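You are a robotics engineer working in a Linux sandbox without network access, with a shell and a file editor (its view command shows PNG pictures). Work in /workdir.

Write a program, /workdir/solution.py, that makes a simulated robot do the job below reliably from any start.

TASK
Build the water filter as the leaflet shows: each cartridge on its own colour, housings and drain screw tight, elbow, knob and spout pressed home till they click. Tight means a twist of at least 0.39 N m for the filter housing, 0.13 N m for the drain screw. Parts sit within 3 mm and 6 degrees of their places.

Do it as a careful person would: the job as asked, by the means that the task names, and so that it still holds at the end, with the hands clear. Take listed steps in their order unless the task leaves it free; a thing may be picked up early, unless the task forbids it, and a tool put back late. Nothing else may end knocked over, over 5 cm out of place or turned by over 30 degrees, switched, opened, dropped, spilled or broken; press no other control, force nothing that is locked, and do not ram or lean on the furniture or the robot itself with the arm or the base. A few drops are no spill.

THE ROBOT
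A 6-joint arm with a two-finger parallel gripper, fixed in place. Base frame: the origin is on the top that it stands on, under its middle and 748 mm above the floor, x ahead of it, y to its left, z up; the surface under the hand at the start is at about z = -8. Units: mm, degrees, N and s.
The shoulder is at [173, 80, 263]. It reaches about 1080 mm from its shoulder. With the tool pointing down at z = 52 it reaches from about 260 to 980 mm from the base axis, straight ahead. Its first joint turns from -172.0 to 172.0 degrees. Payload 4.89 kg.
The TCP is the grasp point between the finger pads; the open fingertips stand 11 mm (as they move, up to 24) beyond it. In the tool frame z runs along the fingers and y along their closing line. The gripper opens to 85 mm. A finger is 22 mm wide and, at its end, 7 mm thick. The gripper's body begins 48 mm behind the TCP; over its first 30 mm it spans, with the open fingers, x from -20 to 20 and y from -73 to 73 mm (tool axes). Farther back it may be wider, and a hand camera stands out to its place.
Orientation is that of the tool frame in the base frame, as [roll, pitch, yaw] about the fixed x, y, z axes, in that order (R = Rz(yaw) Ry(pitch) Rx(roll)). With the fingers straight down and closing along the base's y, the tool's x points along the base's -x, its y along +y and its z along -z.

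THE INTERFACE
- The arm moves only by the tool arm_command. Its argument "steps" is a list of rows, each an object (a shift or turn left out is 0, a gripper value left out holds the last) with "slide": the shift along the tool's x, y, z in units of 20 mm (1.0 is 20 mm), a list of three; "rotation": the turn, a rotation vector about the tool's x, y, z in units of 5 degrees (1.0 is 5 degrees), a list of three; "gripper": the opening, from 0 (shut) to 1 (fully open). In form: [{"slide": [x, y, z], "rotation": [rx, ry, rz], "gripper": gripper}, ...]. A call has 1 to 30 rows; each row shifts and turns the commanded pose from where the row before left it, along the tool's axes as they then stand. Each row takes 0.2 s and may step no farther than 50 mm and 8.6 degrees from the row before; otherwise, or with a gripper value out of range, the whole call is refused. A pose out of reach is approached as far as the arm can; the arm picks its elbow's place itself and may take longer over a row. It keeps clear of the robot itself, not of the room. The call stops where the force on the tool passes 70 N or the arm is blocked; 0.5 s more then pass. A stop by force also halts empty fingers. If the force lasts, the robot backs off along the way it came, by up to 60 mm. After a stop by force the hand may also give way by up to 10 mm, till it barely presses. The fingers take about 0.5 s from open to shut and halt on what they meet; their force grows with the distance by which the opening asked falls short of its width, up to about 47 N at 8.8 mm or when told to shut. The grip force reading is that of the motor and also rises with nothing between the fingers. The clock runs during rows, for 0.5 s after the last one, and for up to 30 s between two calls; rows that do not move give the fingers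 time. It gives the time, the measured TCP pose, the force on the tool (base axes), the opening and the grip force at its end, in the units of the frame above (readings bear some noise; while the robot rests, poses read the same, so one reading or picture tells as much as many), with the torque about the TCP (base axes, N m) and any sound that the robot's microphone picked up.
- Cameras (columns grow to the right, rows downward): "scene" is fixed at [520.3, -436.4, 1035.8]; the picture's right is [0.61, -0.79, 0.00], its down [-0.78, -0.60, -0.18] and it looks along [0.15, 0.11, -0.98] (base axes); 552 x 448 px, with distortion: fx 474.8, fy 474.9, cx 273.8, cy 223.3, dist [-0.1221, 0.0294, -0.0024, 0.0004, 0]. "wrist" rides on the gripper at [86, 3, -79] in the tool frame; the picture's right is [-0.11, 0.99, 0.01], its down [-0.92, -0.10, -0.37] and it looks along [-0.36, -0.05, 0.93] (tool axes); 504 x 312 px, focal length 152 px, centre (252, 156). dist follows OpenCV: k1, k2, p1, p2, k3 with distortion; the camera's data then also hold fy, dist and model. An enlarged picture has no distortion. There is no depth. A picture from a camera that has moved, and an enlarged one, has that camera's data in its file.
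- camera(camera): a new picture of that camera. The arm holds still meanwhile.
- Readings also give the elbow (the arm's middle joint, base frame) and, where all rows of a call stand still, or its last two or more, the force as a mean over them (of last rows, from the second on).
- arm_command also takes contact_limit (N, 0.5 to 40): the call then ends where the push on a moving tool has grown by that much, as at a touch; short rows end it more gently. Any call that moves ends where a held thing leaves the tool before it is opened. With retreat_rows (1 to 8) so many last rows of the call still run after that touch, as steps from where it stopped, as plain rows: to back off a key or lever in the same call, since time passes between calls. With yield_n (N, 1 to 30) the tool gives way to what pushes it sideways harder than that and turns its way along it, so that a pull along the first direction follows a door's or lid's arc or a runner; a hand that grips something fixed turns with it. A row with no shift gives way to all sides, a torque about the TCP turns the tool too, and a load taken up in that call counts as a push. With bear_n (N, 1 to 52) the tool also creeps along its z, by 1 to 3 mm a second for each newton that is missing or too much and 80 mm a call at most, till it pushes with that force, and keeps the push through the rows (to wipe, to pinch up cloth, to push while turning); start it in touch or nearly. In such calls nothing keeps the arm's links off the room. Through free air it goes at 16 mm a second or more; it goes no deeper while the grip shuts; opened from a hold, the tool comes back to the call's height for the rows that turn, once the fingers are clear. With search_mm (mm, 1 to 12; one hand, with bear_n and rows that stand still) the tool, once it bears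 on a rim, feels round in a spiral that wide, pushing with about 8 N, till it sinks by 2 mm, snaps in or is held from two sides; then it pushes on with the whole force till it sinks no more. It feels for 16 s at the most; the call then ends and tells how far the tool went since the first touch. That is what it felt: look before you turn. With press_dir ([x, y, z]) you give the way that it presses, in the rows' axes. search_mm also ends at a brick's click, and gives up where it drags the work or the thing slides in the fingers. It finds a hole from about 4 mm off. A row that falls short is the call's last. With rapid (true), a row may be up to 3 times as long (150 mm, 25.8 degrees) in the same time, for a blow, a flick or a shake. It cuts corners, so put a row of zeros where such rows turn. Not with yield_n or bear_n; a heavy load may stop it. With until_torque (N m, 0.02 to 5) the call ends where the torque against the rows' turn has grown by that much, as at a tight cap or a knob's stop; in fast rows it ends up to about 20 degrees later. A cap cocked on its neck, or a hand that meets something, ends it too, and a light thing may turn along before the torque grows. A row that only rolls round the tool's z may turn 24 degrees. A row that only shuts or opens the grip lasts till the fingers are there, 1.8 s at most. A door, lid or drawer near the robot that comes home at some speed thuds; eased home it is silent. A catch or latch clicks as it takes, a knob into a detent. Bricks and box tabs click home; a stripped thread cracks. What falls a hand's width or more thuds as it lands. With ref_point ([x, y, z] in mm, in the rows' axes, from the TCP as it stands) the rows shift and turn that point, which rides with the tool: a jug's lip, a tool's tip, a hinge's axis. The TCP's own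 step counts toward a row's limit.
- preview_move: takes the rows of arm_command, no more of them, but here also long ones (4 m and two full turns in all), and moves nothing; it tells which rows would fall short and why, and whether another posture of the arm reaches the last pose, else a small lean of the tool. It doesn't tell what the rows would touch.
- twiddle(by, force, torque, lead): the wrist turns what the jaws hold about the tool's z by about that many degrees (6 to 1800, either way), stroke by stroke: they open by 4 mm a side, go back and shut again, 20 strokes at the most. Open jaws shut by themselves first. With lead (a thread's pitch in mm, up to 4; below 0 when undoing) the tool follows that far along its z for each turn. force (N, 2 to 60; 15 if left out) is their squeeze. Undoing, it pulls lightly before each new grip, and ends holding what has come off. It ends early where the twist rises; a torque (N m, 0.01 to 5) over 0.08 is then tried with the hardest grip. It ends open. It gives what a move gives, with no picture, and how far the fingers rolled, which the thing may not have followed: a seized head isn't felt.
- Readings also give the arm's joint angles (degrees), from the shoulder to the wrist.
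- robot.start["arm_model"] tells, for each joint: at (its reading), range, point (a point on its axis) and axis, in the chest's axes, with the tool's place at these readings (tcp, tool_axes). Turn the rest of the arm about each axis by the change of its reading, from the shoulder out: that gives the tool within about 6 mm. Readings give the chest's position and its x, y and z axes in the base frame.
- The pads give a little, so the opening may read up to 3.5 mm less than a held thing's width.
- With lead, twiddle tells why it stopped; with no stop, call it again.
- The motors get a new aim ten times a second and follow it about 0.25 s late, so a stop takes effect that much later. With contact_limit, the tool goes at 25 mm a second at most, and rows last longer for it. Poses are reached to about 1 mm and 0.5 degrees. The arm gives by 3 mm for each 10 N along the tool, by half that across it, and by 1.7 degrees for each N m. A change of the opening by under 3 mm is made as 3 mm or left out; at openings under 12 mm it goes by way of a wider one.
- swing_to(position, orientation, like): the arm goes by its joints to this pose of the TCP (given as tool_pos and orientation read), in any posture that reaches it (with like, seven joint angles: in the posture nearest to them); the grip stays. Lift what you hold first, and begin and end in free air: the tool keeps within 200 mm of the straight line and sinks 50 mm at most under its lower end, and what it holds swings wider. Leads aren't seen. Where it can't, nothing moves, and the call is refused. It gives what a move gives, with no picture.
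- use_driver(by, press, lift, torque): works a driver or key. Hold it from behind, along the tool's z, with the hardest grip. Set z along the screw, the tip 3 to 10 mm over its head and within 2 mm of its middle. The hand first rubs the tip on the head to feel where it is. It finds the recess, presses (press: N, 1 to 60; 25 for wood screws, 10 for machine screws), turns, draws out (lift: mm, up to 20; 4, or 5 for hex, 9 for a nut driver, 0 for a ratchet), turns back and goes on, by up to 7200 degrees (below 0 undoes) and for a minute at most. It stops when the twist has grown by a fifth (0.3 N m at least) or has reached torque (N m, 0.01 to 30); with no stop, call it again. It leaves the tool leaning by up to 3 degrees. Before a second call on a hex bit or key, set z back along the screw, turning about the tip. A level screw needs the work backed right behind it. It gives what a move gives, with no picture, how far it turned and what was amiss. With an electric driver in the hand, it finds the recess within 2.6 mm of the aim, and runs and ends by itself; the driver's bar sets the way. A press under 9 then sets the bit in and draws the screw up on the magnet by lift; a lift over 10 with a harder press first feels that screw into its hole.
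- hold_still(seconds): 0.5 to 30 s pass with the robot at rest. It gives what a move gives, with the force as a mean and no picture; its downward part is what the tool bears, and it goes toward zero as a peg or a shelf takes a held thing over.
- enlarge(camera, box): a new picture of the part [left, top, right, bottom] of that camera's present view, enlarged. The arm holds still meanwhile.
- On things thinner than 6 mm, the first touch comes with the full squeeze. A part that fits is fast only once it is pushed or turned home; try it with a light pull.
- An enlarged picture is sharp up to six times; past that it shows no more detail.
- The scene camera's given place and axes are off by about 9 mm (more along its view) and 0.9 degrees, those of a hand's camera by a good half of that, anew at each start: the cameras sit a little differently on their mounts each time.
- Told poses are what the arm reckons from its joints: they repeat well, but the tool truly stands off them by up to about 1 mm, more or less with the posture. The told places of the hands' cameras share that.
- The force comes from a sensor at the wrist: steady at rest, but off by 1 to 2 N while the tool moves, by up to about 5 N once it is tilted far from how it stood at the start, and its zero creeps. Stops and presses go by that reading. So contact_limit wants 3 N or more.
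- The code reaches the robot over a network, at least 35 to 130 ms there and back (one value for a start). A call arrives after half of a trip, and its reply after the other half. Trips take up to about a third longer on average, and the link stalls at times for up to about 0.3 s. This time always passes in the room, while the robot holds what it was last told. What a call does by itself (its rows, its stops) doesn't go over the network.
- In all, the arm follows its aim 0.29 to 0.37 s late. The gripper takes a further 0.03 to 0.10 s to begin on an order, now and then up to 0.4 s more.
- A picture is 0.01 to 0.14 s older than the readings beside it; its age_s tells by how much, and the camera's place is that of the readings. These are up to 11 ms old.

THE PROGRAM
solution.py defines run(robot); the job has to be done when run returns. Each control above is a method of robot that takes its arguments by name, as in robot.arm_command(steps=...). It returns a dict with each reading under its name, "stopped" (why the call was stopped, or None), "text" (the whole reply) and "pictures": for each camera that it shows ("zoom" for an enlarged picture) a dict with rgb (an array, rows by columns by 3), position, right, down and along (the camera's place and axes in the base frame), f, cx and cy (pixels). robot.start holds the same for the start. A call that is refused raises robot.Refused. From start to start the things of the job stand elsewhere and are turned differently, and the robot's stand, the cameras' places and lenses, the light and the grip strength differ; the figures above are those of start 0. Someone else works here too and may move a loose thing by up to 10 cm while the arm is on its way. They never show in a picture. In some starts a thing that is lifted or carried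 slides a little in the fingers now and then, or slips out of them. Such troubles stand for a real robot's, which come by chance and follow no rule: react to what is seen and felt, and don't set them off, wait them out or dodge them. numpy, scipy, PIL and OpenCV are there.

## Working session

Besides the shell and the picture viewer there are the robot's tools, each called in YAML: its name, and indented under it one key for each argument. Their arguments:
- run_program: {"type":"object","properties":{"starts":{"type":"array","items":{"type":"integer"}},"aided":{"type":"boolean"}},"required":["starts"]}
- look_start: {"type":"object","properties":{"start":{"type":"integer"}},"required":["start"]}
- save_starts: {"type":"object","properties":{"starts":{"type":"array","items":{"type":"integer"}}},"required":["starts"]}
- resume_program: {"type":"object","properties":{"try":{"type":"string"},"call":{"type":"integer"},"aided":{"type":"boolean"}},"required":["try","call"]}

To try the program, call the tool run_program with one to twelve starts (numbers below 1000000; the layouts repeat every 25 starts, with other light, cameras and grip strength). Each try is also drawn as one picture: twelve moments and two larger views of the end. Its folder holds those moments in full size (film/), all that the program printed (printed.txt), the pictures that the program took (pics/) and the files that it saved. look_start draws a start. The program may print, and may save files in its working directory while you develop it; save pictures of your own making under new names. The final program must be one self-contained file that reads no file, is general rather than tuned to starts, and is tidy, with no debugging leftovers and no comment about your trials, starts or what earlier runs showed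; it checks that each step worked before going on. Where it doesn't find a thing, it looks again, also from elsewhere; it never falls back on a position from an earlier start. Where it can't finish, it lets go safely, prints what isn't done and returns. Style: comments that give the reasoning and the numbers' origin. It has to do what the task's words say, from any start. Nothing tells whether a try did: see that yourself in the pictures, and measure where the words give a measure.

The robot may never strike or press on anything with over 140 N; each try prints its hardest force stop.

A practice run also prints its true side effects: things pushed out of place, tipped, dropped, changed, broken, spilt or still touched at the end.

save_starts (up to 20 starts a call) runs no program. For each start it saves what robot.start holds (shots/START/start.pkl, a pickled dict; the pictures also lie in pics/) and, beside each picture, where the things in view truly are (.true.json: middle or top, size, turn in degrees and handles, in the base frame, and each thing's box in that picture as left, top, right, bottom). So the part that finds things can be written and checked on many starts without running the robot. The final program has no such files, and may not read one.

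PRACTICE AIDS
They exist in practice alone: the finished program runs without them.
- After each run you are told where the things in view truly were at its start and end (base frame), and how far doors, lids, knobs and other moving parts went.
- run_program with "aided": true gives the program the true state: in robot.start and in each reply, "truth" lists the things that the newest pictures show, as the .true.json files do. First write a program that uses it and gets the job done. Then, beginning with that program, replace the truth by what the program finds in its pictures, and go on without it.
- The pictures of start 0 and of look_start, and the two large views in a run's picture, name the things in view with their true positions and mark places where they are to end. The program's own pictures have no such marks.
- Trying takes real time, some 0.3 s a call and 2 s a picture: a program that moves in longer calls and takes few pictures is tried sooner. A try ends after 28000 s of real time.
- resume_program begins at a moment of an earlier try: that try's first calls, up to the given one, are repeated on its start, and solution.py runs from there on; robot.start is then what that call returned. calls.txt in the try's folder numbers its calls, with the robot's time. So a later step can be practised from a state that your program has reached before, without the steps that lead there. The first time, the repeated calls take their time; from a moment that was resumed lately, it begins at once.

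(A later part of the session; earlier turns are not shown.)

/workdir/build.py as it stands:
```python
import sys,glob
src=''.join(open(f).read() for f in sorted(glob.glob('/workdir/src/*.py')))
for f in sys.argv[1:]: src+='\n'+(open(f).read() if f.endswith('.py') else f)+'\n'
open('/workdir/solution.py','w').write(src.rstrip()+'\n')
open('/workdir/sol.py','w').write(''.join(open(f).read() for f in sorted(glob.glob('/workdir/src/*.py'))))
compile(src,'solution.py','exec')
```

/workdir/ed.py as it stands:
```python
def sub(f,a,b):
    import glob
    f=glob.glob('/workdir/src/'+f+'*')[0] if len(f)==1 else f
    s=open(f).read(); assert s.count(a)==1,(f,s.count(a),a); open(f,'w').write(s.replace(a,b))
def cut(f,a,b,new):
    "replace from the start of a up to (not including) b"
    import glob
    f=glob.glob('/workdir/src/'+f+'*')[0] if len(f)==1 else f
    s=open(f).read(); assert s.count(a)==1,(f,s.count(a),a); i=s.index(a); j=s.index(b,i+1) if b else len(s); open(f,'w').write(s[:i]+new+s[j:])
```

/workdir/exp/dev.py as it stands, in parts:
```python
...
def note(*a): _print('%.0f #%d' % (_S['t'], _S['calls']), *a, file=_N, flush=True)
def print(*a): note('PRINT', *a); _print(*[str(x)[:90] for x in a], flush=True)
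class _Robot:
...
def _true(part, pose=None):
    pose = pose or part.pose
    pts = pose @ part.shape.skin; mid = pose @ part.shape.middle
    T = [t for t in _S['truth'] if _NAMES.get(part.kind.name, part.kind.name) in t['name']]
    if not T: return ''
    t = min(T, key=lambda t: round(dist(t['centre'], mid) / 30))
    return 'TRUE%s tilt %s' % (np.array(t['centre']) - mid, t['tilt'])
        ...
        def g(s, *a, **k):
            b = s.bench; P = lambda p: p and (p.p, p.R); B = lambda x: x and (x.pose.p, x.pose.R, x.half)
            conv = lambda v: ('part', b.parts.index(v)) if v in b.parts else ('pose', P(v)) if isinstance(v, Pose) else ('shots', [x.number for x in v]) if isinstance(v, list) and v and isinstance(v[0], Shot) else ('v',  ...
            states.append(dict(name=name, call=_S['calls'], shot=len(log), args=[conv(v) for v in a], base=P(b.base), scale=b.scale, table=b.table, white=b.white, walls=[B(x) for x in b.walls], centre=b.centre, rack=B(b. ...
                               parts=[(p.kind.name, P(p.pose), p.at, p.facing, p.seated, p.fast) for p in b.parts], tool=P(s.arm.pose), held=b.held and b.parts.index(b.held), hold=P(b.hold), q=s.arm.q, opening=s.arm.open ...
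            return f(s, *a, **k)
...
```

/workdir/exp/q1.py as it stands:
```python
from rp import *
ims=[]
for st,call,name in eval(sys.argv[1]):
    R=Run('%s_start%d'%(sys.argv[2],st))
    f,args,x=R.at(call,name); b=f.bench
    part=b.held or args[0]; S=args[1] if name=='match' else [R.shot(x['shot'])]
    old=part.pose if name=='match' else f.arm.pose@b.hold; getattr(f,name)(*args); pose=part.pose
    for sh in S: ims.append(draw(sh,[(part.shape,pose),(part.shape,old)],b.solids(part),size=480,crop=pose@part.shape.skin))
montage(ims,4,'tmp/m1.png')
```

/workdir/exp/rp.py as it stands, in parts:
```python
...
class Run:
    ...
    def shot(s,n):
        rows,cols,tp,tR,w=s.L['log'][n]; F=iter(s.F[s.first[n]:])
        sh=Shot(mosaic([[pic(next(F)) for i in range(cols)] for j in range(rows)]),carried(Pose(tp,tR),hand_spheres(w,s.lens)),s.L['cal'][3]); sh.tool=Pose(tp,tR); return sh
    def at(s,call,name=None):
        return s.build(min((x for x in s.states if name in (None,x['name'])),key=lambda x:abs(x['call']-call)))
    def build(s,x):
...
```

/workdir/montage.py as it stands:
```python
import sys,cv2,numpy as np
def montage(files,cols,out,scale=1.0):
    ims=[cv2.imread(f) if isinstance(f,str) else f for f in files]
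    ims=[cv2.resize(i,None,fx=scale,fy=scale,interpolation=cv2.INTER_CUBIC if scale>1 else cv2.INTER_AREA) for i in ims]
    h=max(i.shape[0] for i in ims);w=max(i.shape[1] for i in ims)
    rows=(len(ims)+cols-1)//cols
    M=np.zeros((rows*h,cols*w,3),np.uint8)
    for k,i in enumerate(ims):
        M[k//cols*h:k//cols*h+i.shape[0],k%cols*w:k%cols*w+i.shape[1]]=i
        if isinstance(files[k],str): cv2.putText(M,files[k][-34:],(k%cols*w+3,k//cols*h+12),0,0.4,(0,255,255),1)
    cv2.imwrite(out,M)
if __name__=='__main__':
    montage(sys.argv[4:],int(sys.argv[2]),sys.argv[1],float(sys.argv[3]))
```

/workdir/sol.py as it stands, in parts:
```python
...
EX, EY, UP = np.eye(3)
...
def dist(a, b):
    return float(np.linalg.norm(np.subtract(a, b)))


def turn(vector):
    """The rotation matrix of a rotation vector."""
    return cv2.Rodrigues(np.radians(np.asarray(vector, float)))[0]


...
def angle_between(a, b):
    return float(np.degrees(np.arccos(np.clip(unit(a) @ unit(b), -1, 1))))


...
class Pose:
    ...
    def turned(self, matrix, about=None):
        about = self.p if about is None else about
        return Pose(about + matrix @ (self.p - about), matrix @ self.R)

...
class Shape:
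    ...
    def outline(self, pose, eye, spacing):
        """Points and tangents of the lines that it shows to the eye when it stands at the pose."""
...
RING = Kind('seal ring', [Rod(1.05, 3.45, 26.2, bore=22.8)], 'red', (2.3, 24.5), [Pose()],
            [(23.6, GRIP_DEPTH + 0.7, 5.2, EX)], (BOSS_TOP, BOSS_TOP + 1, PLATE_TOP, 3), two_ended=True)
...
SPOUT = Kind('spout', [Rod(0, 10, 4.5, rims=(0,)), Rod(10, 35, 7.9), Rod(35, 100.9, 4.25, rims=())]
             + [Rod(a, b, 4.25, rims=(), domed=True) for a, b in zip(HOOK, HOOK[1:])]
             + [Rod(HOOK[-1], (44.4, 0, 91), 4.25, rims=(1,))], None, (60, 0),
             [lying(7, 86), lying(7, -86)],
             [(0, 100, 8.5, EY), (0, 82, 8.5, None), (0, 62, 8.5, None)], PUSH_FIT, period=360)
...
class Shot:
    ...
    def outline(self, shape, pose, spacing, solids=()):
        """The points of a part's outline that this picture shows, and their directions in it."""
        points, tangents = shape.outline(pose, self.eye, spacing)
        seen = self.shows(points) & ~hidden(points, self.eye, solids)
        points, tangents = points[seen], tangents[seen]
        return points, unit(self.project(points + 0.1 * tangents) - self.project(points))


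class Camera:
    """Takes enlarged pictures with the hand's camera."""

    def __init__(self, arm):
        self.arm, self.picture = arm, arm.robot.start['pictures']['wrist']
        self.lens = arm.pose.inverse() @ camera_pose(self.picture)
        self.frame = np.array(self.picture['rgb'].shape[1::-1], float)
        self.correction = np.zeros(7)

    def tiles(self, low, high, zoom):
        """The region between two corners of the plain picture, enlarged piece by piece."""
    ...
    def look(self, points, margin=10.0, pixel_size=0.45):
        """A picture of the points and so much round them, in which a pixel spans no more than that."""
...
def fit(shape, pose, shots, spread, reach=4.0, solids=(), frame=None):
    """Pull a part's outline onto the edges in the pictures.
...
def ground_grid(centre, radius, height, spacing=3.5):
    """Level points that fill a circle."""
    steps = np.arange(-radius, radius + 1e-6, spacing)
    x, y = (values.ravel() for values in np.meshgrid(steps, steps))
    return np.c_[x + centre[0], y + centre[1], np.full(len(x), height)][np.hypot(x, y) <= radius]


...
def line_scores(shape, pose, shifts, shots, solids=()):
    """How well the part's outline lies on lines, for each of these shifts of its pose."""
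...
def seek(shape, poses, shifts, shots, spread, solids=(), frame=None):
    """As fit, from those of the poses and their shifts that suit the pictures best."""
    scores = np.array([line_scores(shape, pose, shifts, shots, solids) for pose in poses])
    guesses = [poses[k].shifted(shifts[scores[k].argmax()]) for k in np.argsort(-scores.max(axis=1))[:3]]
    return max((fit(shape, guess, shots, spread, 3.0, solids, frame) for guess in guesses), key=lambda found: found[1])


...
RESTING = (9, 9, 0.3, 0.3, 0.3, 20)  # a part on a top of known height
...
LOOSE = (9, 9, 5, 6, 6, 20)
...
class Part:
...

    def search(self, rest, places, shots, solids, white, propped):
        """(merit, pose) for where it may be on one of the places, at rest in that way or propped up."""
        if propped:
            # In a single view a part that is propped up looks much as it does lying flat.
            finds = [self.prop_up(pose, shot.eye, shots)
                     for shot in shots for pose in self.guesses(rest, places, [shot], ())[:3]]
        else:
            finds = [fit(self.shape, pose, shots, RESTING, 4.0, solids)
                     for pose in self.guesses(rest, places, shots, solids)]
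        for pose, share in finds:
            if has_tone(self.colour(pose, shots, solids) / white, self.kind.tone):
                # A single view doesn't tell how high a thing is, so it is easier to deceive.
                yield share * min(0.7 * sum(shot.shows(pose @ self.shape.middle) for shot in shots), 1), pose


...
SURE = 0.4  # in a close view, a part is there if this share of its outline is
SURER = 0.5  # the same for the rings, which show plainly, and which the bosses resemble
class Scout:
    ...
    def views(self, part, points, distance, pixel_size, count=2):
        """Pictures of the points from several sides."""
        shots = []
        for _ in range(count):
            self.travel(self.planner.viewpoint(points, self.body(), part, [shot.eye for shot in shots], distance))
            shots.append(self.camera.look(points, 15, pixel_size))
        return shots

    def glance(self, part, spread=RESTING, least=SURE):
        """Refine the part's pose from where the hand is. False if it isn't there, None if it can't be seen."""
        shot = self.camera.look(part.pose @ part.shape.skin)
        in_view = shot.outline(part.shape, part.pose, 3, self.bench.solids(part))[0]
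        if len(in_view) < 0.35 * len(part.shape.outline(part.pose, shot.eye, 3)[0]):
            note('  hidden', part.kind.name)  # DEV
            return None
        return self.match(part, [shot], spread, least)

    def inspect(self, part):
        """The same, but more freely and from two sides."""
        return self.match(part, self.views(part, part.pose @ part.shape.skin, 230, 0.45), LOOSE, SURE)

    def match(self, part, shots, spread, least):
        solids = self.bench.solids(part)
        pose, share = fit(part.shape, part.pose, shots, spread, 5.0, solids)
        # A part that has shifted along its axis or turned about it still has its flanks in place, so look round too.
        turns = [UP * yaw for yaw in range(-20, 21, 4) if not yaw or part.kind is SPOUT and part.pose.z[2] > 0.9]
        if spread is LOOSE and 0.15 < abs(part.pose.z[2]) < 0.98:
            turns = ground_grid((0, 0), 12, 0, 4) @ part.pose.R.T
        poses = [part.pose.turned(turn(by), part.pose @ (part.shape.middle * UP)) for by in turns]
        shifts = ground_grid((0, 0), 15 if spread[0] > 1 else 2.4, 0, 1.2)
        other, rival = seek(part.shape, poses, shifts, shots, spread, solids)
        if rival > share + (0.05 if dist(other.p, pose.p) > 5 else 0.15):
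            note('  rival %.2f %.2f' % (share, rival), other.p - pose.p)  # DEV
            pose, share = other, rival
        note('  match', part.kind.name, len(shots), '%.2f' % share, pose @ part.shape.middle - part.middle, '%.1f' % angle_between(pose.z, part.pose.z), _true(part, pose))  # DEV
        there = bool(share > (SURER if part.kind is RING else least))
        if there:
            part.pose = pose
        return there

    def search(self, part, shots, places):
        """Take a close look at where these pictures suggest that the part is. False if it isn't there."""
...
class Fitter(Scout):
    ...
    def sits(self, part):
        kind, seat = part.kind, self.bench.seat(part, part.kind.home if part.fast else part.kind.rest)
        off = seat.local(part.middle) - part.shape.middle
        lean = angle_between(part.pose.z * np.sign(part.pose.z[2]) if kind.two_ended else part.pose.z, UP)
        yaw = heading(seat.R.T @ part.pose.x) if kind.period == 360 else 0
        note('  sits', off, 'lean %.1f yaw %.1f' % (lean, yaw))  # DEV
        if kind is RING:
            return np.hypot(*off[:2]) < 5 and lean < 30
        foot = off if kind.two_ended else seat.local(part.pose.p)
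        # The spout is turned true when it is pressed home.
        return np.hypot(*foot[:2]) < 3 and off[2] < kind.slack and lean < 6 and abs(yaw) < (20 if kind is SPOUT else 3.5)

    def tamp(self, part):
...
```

View /workdir/tmp/m1.png

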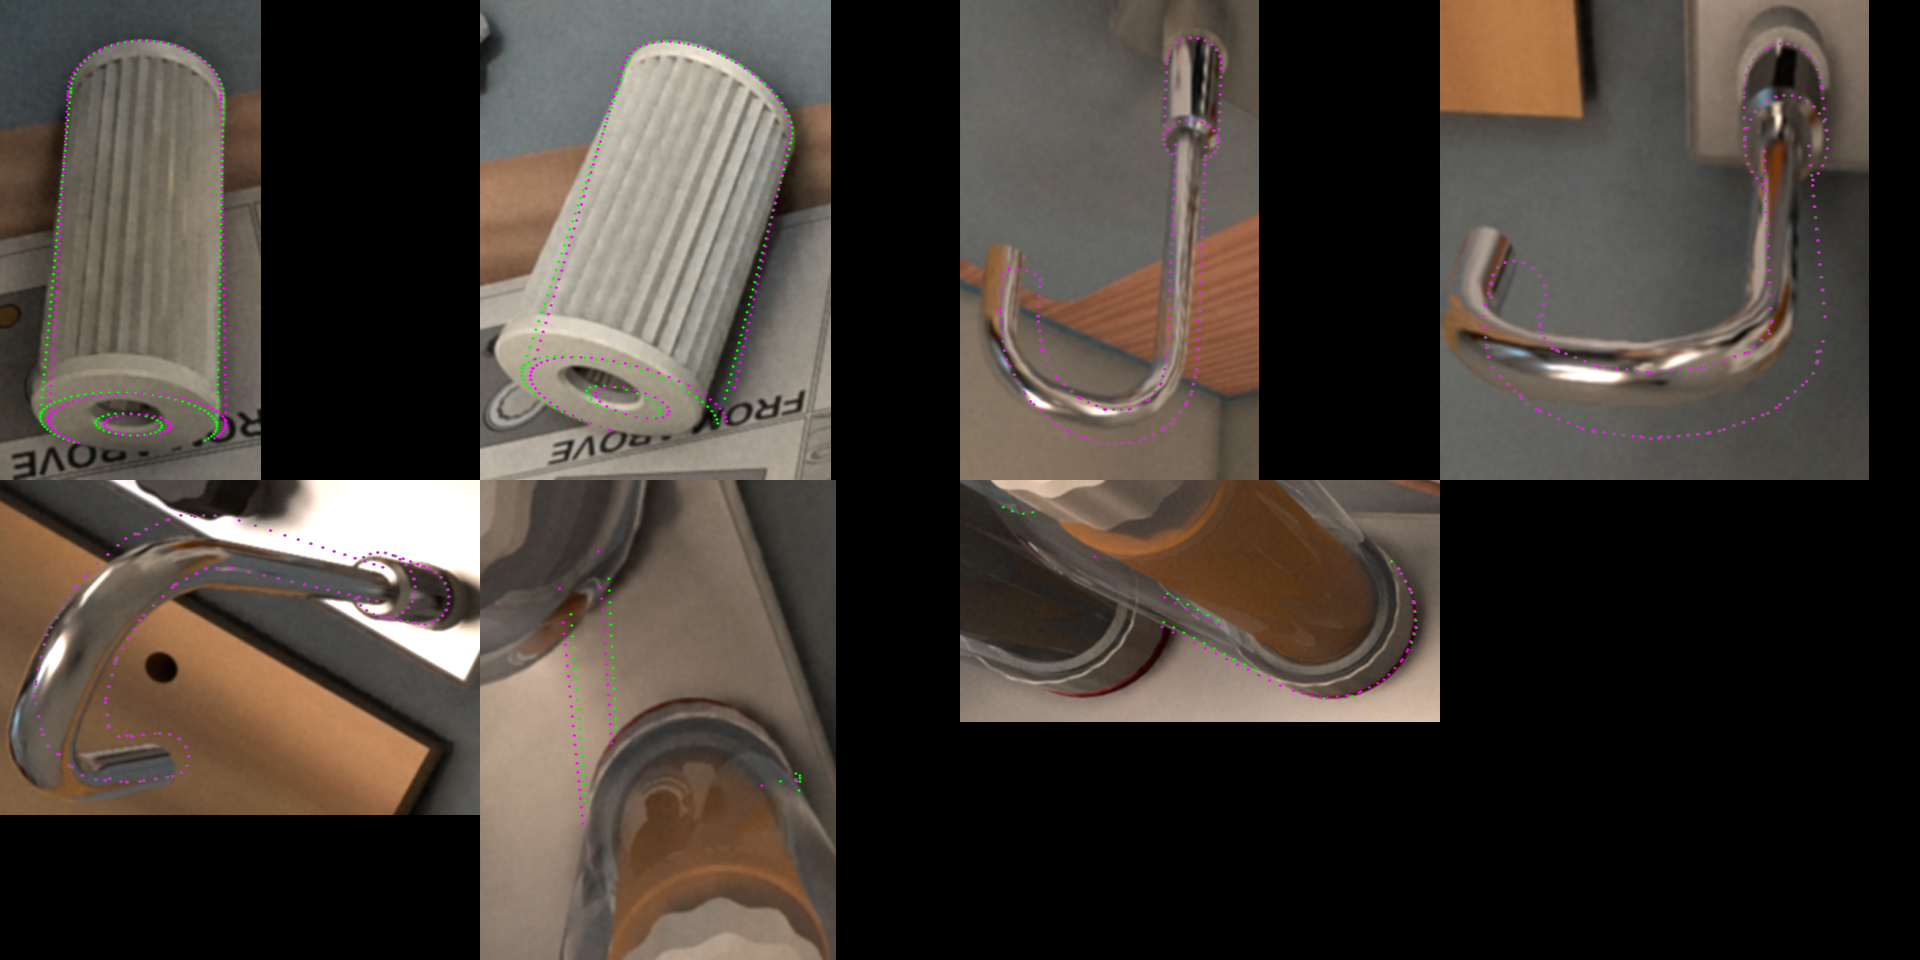

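```bash
cd /workdir && cat > tmp/e.py <<'EOF'
import sys; sys.path+=['.']
from ed import *
cut('h','    def glance(','    def search(','''    def glance(self, part, spread=RESTING, least=SURE):
        """Match the part in a picture taken from where the hand is."""
        return self.match(part, [self.camera.look(part.pose @ part.shape.skin)], spread, least)

    def inspect(self, part):
        """The same, but more freely and from two sides."""
        return self.match(part, self.views(part, part.pose @ part.shape.skin, 230, 0.45), LOOSE, SURE)

    def match(self, part, shots, spread, least):
        """Refine the part's pose. False if it isn't there, None if too little of it is in view to tell."""
        shape, guess, solids = part.shape, part.pose, self.bench.solids(part)
        if max(shot.share_in_view(shape, guess, solids) for shot in shots) < 0.35:
            note('  hidden', part.kind.name)  # DEV
            return None
        pose, share = fit(shape, guess, shots, spread, 5.0, solids)
        # A part that has shifted, leant over or turned still has some of its lines in place, so these are tried too.
        hooked = part.kind is SPOUT and guess.z[2] > 0.9
        leans = ground_grid((0, 0), 12 * (hooked or spread is LOOSE and abs(guess.z[2]) > 0.15), 0, 3)
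        shifts = ground_grid((0, 0), 15 if spread[0] > 1 else 2.4, 0, 1.2)
        for turns in [leans] + [np.outer(range(-20, 21, 4), UP)] * int(hooked):
            low_end = min(guess.p, guess @ (2 * shape.middle * UP), key=lambda end: end[2])
            other, rival = seek(shape, [guess.turned(turn(guess.R @ by), low_end) for by in turns], shifts, shots, spread, solids)
            if rival > share + (0.05 if dist(other @ shape.middle, pose @ shape.middle) > 4 else 0.15):
                note('  rival %.2f %.2f' % (share, rival), other.p - pose.p)  # DEV
                guess, pose, share = other, other, rival
        note('  match', part.kind.name, len(shots), '%.2f' % share, pose @ part.shape.middle - part.middle, '%.1f' % angle_between(pose.z, part.pose.z), _true(part, pose))  # DEV
        there = bool(share > (SURER if part.kind is RING else least))
        if there:
            part.pose = pose
        return there

''')
sub('d','''

class Camera:''','''
    def share_in_view(self, shape, pose, solids):
        return len(self.outline(shape, pose, 3, solids)[0]) / len(shape.outline(pose, self.eye, 3)[0])


class Camera:''')
sub('i','''        # The spout is turned true when it is pressed home.
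        return np.hypot(*foot[:2]) < 3 and off[2] < kind.slack and lean < 6 and abs(yaw) < (20 if kind is SPOUT else 3.5)
''','''        # The spout is set upright and turned true when it is pressed home.
        true = lean < 10 and abs(yaw) < 20 if kind is SPOUT else lean < 6 and abs(yaw) < 3.5
        return np.hypot(*foot[:2]) < 3 and off[2] < kind.slack and true
''')
EOF
python3 tmp/e.py; python3 build.py exp/dev.py; export OMP_NUM_THREADS=1 OPENBLAS_NUM_THREADS=1
rm -f tmp/m1.png; time python3 exp/q1.py "[(211,242,'match'),(218,785,'match'),(218,790,'match'),(218,803,'match')]" 024
cat > exp/r3.py <<'EOF'
"replay all match calls; print those that come out differently from the notes"
from rp import *
import re,time
def one(name):
    R=Run(name); out=[]; L=[]; sol.note=lambda *a:L.append(a); N=open(R.d+'/notes.txt').read()
    for x in R.states:
        if x['name']=='match':
            f,args,_=R.build(x); p=args[0]; m0=p.middle; t=time.time()
            m=re.search(r'#%d   match \D+ \d (\S+) \[([^\]]*)\] (\S+) (?:TRUE\[([^\]]*)\])?'%x['call'],N)
            if not m: continue
            old=m0+np.array(m.group(2).split(),float); r=f.match(*args); s=-1 if r is None else float(L[-1][3]); s0=float(m.group(1))
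            tr=old+np.array(m.group(4).split(),float) if m.group(4) else old
            if max(s,s0)>0.33 and (dist(old,p.middle)>0.6 or abs(s0-s)>0.04): out.append('%s #%d %s %s %.2f>%.2f d%.1f e%.1f>%.1f lean %.1f %.1fs'%(name,x['call'],p.kind.name,args[2][:3],s0,s,dist(old,p.middle),dist(old,tr),dist(p.middle,tr),angle_between(p.pose.z,UP),time.time()-t))
    return out
if __name__=='__main__':
    from multiprocessing import Pool
    for o in Pool(2).imap(one,sys.argv[1:]): print(*o,sep='\n')
EOF
time python3 exp/r3.py 024_start211 024_start215 024_start216 024_start218 024_start219 024_start220 024_start221 024_start223
```

```text
  match white cartridge 2 0.53 [ 0.4 -0.6  0. ] 1.7 
  rival 0.36 0.61 [1.2 0.7 0. ]
  match spout 1 0.61 [-2.1 -2.4 -2.1] 3.5 
  rival 0.33 0.67 [-0.6  1.3 -0. ]
  match spout 2 0.67 [-3.1 -2.2 -2.1] 3.4 
  hidden spout
024_start211 #811 spout (0.8, 0.8, 6) 0.74>0.75 d0.8 e0.0>0.8 lean 1.4 0.4s
024_start211 #821 spout (9, 9, 0.3) 0.54>0.64 d4.3 e3.0>4.5 lean 6.4 0.5s
024_start211 #851 spout (0.8, 0.8, 0.4) 0.45>0.51 d4.5 e0.0>4.5 lean 2.7 0.3s


024_start218 #785 spout (0.8, 0.8, 6) 0.55>0.61 d5.0 e0.0>5.0 lean 3.5 0.4s
024_start218 #790 spout (9, 9, 5) 0.33>0.67 d3.4 e0.0>3.4 lean 3.4 0.9s
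024_start218 #803 spout (9, 9, 5) 0.51>-1.00 d3.3 e0.0>3.3 lean 90.0 0.0s
024_start218 #810 spout (9, 9, 5) 0.35>-1.00 d2.7 e0.0>2.7 lean 91.8 0.0s
024_start218 #830 spout (9, 9, 5) 0.36>0.36 d4.0 e0.0>4.0 lean 90.0 0.2s
024_start218 #1260 spout (9, 9, 5) 0.34>0.34 d1.9 e0.0>1.9 lean 107.5 0.2s
024_start219 #119 seal ring (0.8, 0.8, 6) 0.77>0.77 d1.4 e9.2>7.8 lean 0.8 0.0s
024_start220 #418 housing (0.8, 0.8, 6) 0.60>0.40 d6.6 e2.3>5.3 lean 0.0 0.1s
024_start220 #854 spout (3, 3, 0.4) 0.58>0.64 d7.8 e0.0>7.8 lean 5.2 0.4s
024_start220 #875 spout (0.8, 0.8, 0.4) 0.44>0.62 d4.9 e0.0>4.9 lean 3.0 0.3s
024_start220 #882 spout (0.8, 0.8, 6) 0.43>0.56 d6.1 e0.0>6.1 lean 2.7 0.3s

024_start223 #120 seal ring (0.8, 0.8, 6) 0.38>0.38 d2.0 e87.5>89.0 lean 0.0 0.0s
024_start223 #125 seal ring (9, 9, 5) 0.39>0.39 d3.6 e88.5>89.0 lean 0.0 0.1s
024_start223 #153 seal ring (9, 9, 5) 0.68>-1.00 d2.2 e0.4>2.5 lean 1.6 0.0s
real	0m1.934s
user	0m1.865s
sys	0m0.072s

real	0m38.319s
user	1m8.900s
sys	0m1.065s
```

View /workdir/tmp/m1.png

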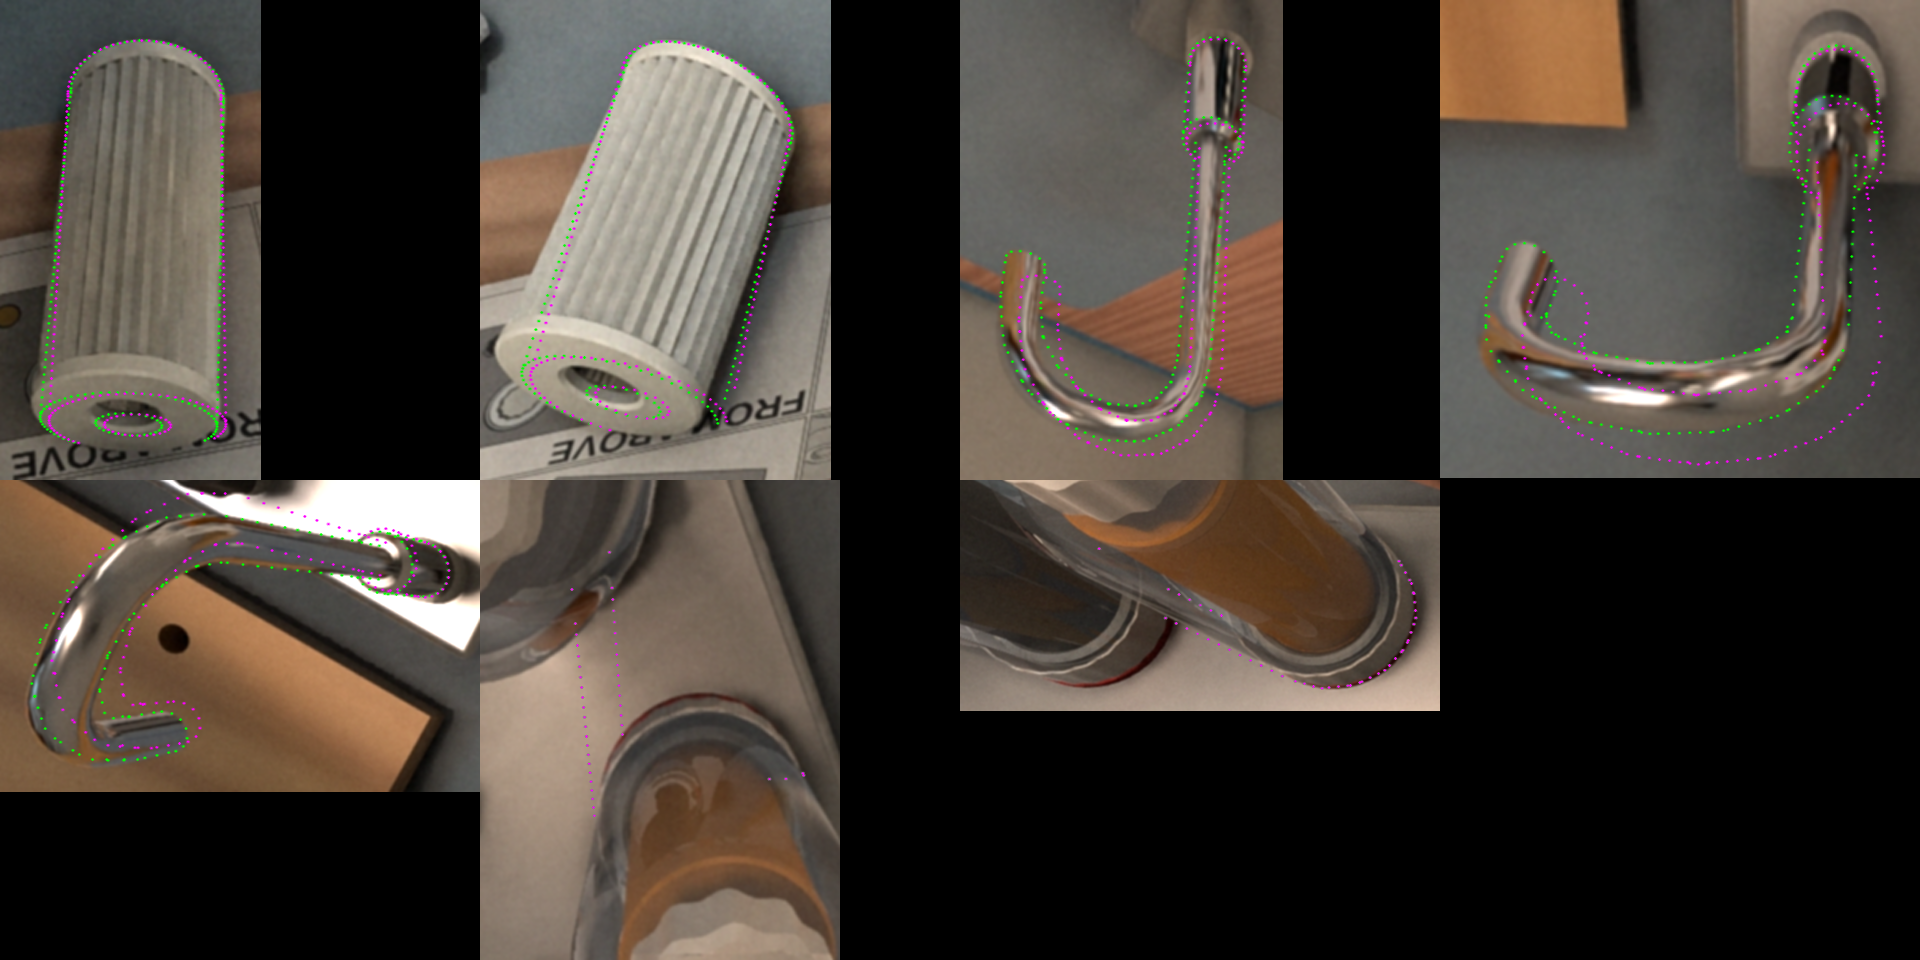

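```bash
cd /workdir && export OMP_NUM_THREADS=1 OPENBLAS_NUM_THREADS=1
rm -f tmp/m1.png; python3 exp/q1.py "[(220,849,'match'),(220,854,'match'),(220,868,'match'),(220,875,'match'),(220,882,'match'),(211,821,'match'),(211,851,'match'),(223,153,'match')]" 024; awk '/PART 15 /{p=1} p' runs/024_start220/notes.txt | cut -c1-160 | grep -v "FINAL [scr]"
cat > tmp/a.py <<'EOF'
import sys; sys.path+=['exp']
from rp import *
R=Run('024_start211'); f,(p,S,sp,_),x=R.at(242,'match'); g=p.pose; sh=p.shape; so=f.bench.solids(p)
low=min(g.p,g@(2*sh.middle*UP),key=lambda e:e[2]); out=[]
for by in ground_grid((0,0),12,0,3):
    q=g.turned(turn(g.R@by),low); s=line_scores(sh,q,ground_grid((0,0),15,0,1.2),S,so); pose,share=fit(sh,q,S,sp,3.0,so)
    out.append((round(share,2),by,round(s.max(),2),line_scores(sh,q,np.zeros((1,3)),S,so).round(2)*100,angle_between(pose.z,-UP)))
for o in sorted(out,key=lambda o:-o[0])[:6]+sorted(out,key=lambda o:-o[2])[:5]: print(o)
EOF
python3 tmp/a.py
```

```text
  match spout 1 0.65 [ 0.4 -0.6 -0. ] 0.1 
  rival 0.58 0.64 [-0.5  0.2 -0.1]
  match spout 1 0.64 [ 0.3  7.7 -0.4] 1.2 
  match spout 1 0.65 [-2.3 -2.2 -2.2] 2.4 
  rival 0.44 0.62 [ 0.1 -0.   0. ]
  match spout 1 0.62 [-3.1 -1.5 -1.3] 3.0 
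  rival 0.43 0.56 [-2.2  0.1  3.1]
  match spout 1 0.56 [-5.  -1.4 -3.1] 2.7 
  rival 0.54 0.64 [ 2.9 -3.8 -0. ]
  match spout 1 0.64 [-0.9  3.9 -3. ] 6.0 
  rival 0.45 0.51 [-0.2 -0.   0.1]
  match spout 1 0.51 [-2.8 -2.4 -1.2] 2.7 
  hidden seal ring
1476 #847 PART 15 spout 100.0
1476 #847   plan az 173 tilt -10 -> az 26 tilt -14 cost 3 11 [ 704.7 -215.8   29.4]
1483 #849   match spout 1 0.65 [ 0.4 -0.6 -0. ] 0.1 
1490 #853   gripped 9.1 9.1 [0.2 0.1 0.7] 48.2
1490 #854   match spout 1 0.58 [ 0.1 -0.1 -0. ] 0.3 
1500 #858   in hand 0.51 0.54 aside 1.0 [ 0.6  0.2 -0.1] [ 0.1 -0.6 -1.2]  
1500 #859   base 0.55 [ 0.3 -0.6  0. ] 0.14 [ 696.  -101.9   -2.3]
1500 #860   guide 0.78 [ 0.2  0.4 -0. ]
1503 #863   over [-0.4 -0.3 11.4] -0.3
1505 #864   down [ 0.1 -1.2  0.9] [ 0.7 -0.5 -0.8] None
1508 #867   match spout 1 0.65 [-2.3 -2.2 -2.2] 2.4 
1508 #867   sits [ 3.1  0.8 -2.2] lean 2.4 yaw 0.7
1508 #867   sits [ 3.1  0.8 -2.2] lean 2.4 yaw 0.7
1508 #867   proud -0.1
1516 #870   base 0.68 [-0.2  0.1  0. ] 0.11 [ 696.  -101.4   -2.3]
1523 #874   gripped 9.1 9.1 [ 0.5 -0.1  0.3] 48.0
1523 #875   match spout 1 0.44 [1.  0.5 0.3] 1.0 
1526 #877   press 10 [ 707.5 -216.1  151.5] [-0.7  1.  10. ] 
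1527 #878     HEARD snap
1527 #878   press 25 [ 707.8 -217.1  150.6] [-4.   1.7 24.5] snap
1532 #882   match spout 1 0.43 [ 0.6  0.3 -4.9] 0.7 
1532 #882   sits [-0.7 -0.1 -4.9] lean 0.7 yaw -2.9
1532 #882   proud -4.9
1532 #882 PRINT The water filter is built.
1536 #883 FINAL filter base [ 0.  0. 21.] turn 0 tilt 0
1536 #883 FINAL filter housing [76.4 22.2 85.6] turn 86 tilt 0
1536 #883 FINAL filter housing [-75.6  23.9  85.6] turn 7 tilt 0
1536 #883 FINAL filter housing [ 0.6 23.5 85.6] turn -3 tilt 0
1536 #883 FINAL inlet elbow [-106.5  -40.2   43.5] turn -1 tilt 0
1536 #883 FINAL drain screw [-37.4 -40.4  38.8] turn -73 tilt 0
1536 #883 FINAL flow knob [ 38.  -40.4  40.7] turn -3 tilt 0
1536 #883 FINAL filter base [ 0.  0. 21.] turn 0 tilt 0
1536 #883 FINAL filter housing [76.4 22.2 85.6] turn 86 tilt 0
1536 #883 FINAL filter housing [-75.6  23.9  85.6] turn 7 tilt 0
1536 #883 FINAL filter housing [ 0.6 23.5 85.6] turn -3 tilt 0
1536 #883 FINAL inlet elbow [-106.5  -40.2   43.5] turn -1 tilt 0
1536 #883 FINAL drain screw [-37.4 -40.4  38.8] turn -73 tilt 0
1536 #883 FINAL flow knob [ 38.  -40.4  40.7] turn -3 tilt 0
1536 #883 FINAL filter spout [ 99.2 -61.8  91.2] turn -3 tilt 0
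1536 #883 END cpu 264
(np.float64(0.75), array([0., 3., 0.]), np.float64(0.73), array([71.]), 36.99954935327585)
(np.float64(0.75), array([3., 3., 0.]), np.float64(0.72), array([63.]), 36.986147605135606)
(np.float64(0.74), array([0., 6., 0.]), np.float64(0.83), array([77.]), 36.97698154088262)
(np.float64(0.56), array([ 3., -9.,  0.]), np.float64(0.64), array([63.]), 50.511082760619566)
(np.float64(0.55), array([3., 0., 0.]), np.float64(0.68), array([64.]), 41.05058022903069)
(np.float64(0.52), array([  0., -12.,   0.]), np.float64(0.64), array([61.]), 53.72389297242818)
(np.float64(0.74), array([0., 6., 0.]), np.float64(0.83), array([77.]), 36.97698154088262)
(np.float64(0.49), array([3., 6., 0.]), np.float64(0.76), array([57.]), 35.66940051955505)
(np.float64(0.52), array([0., 9., 0.]), np.float64(0.76), array([50.]), 32.309839926732785)
(np.float64(0.75), array([0., 3., 0.]), np.float64(0.73), array([71.]), 36.99954935327585)
(np.float64(0.75), array([3., 3., 0.]), np.float64(0.72), array([63.]), 36.986147605135606)
```

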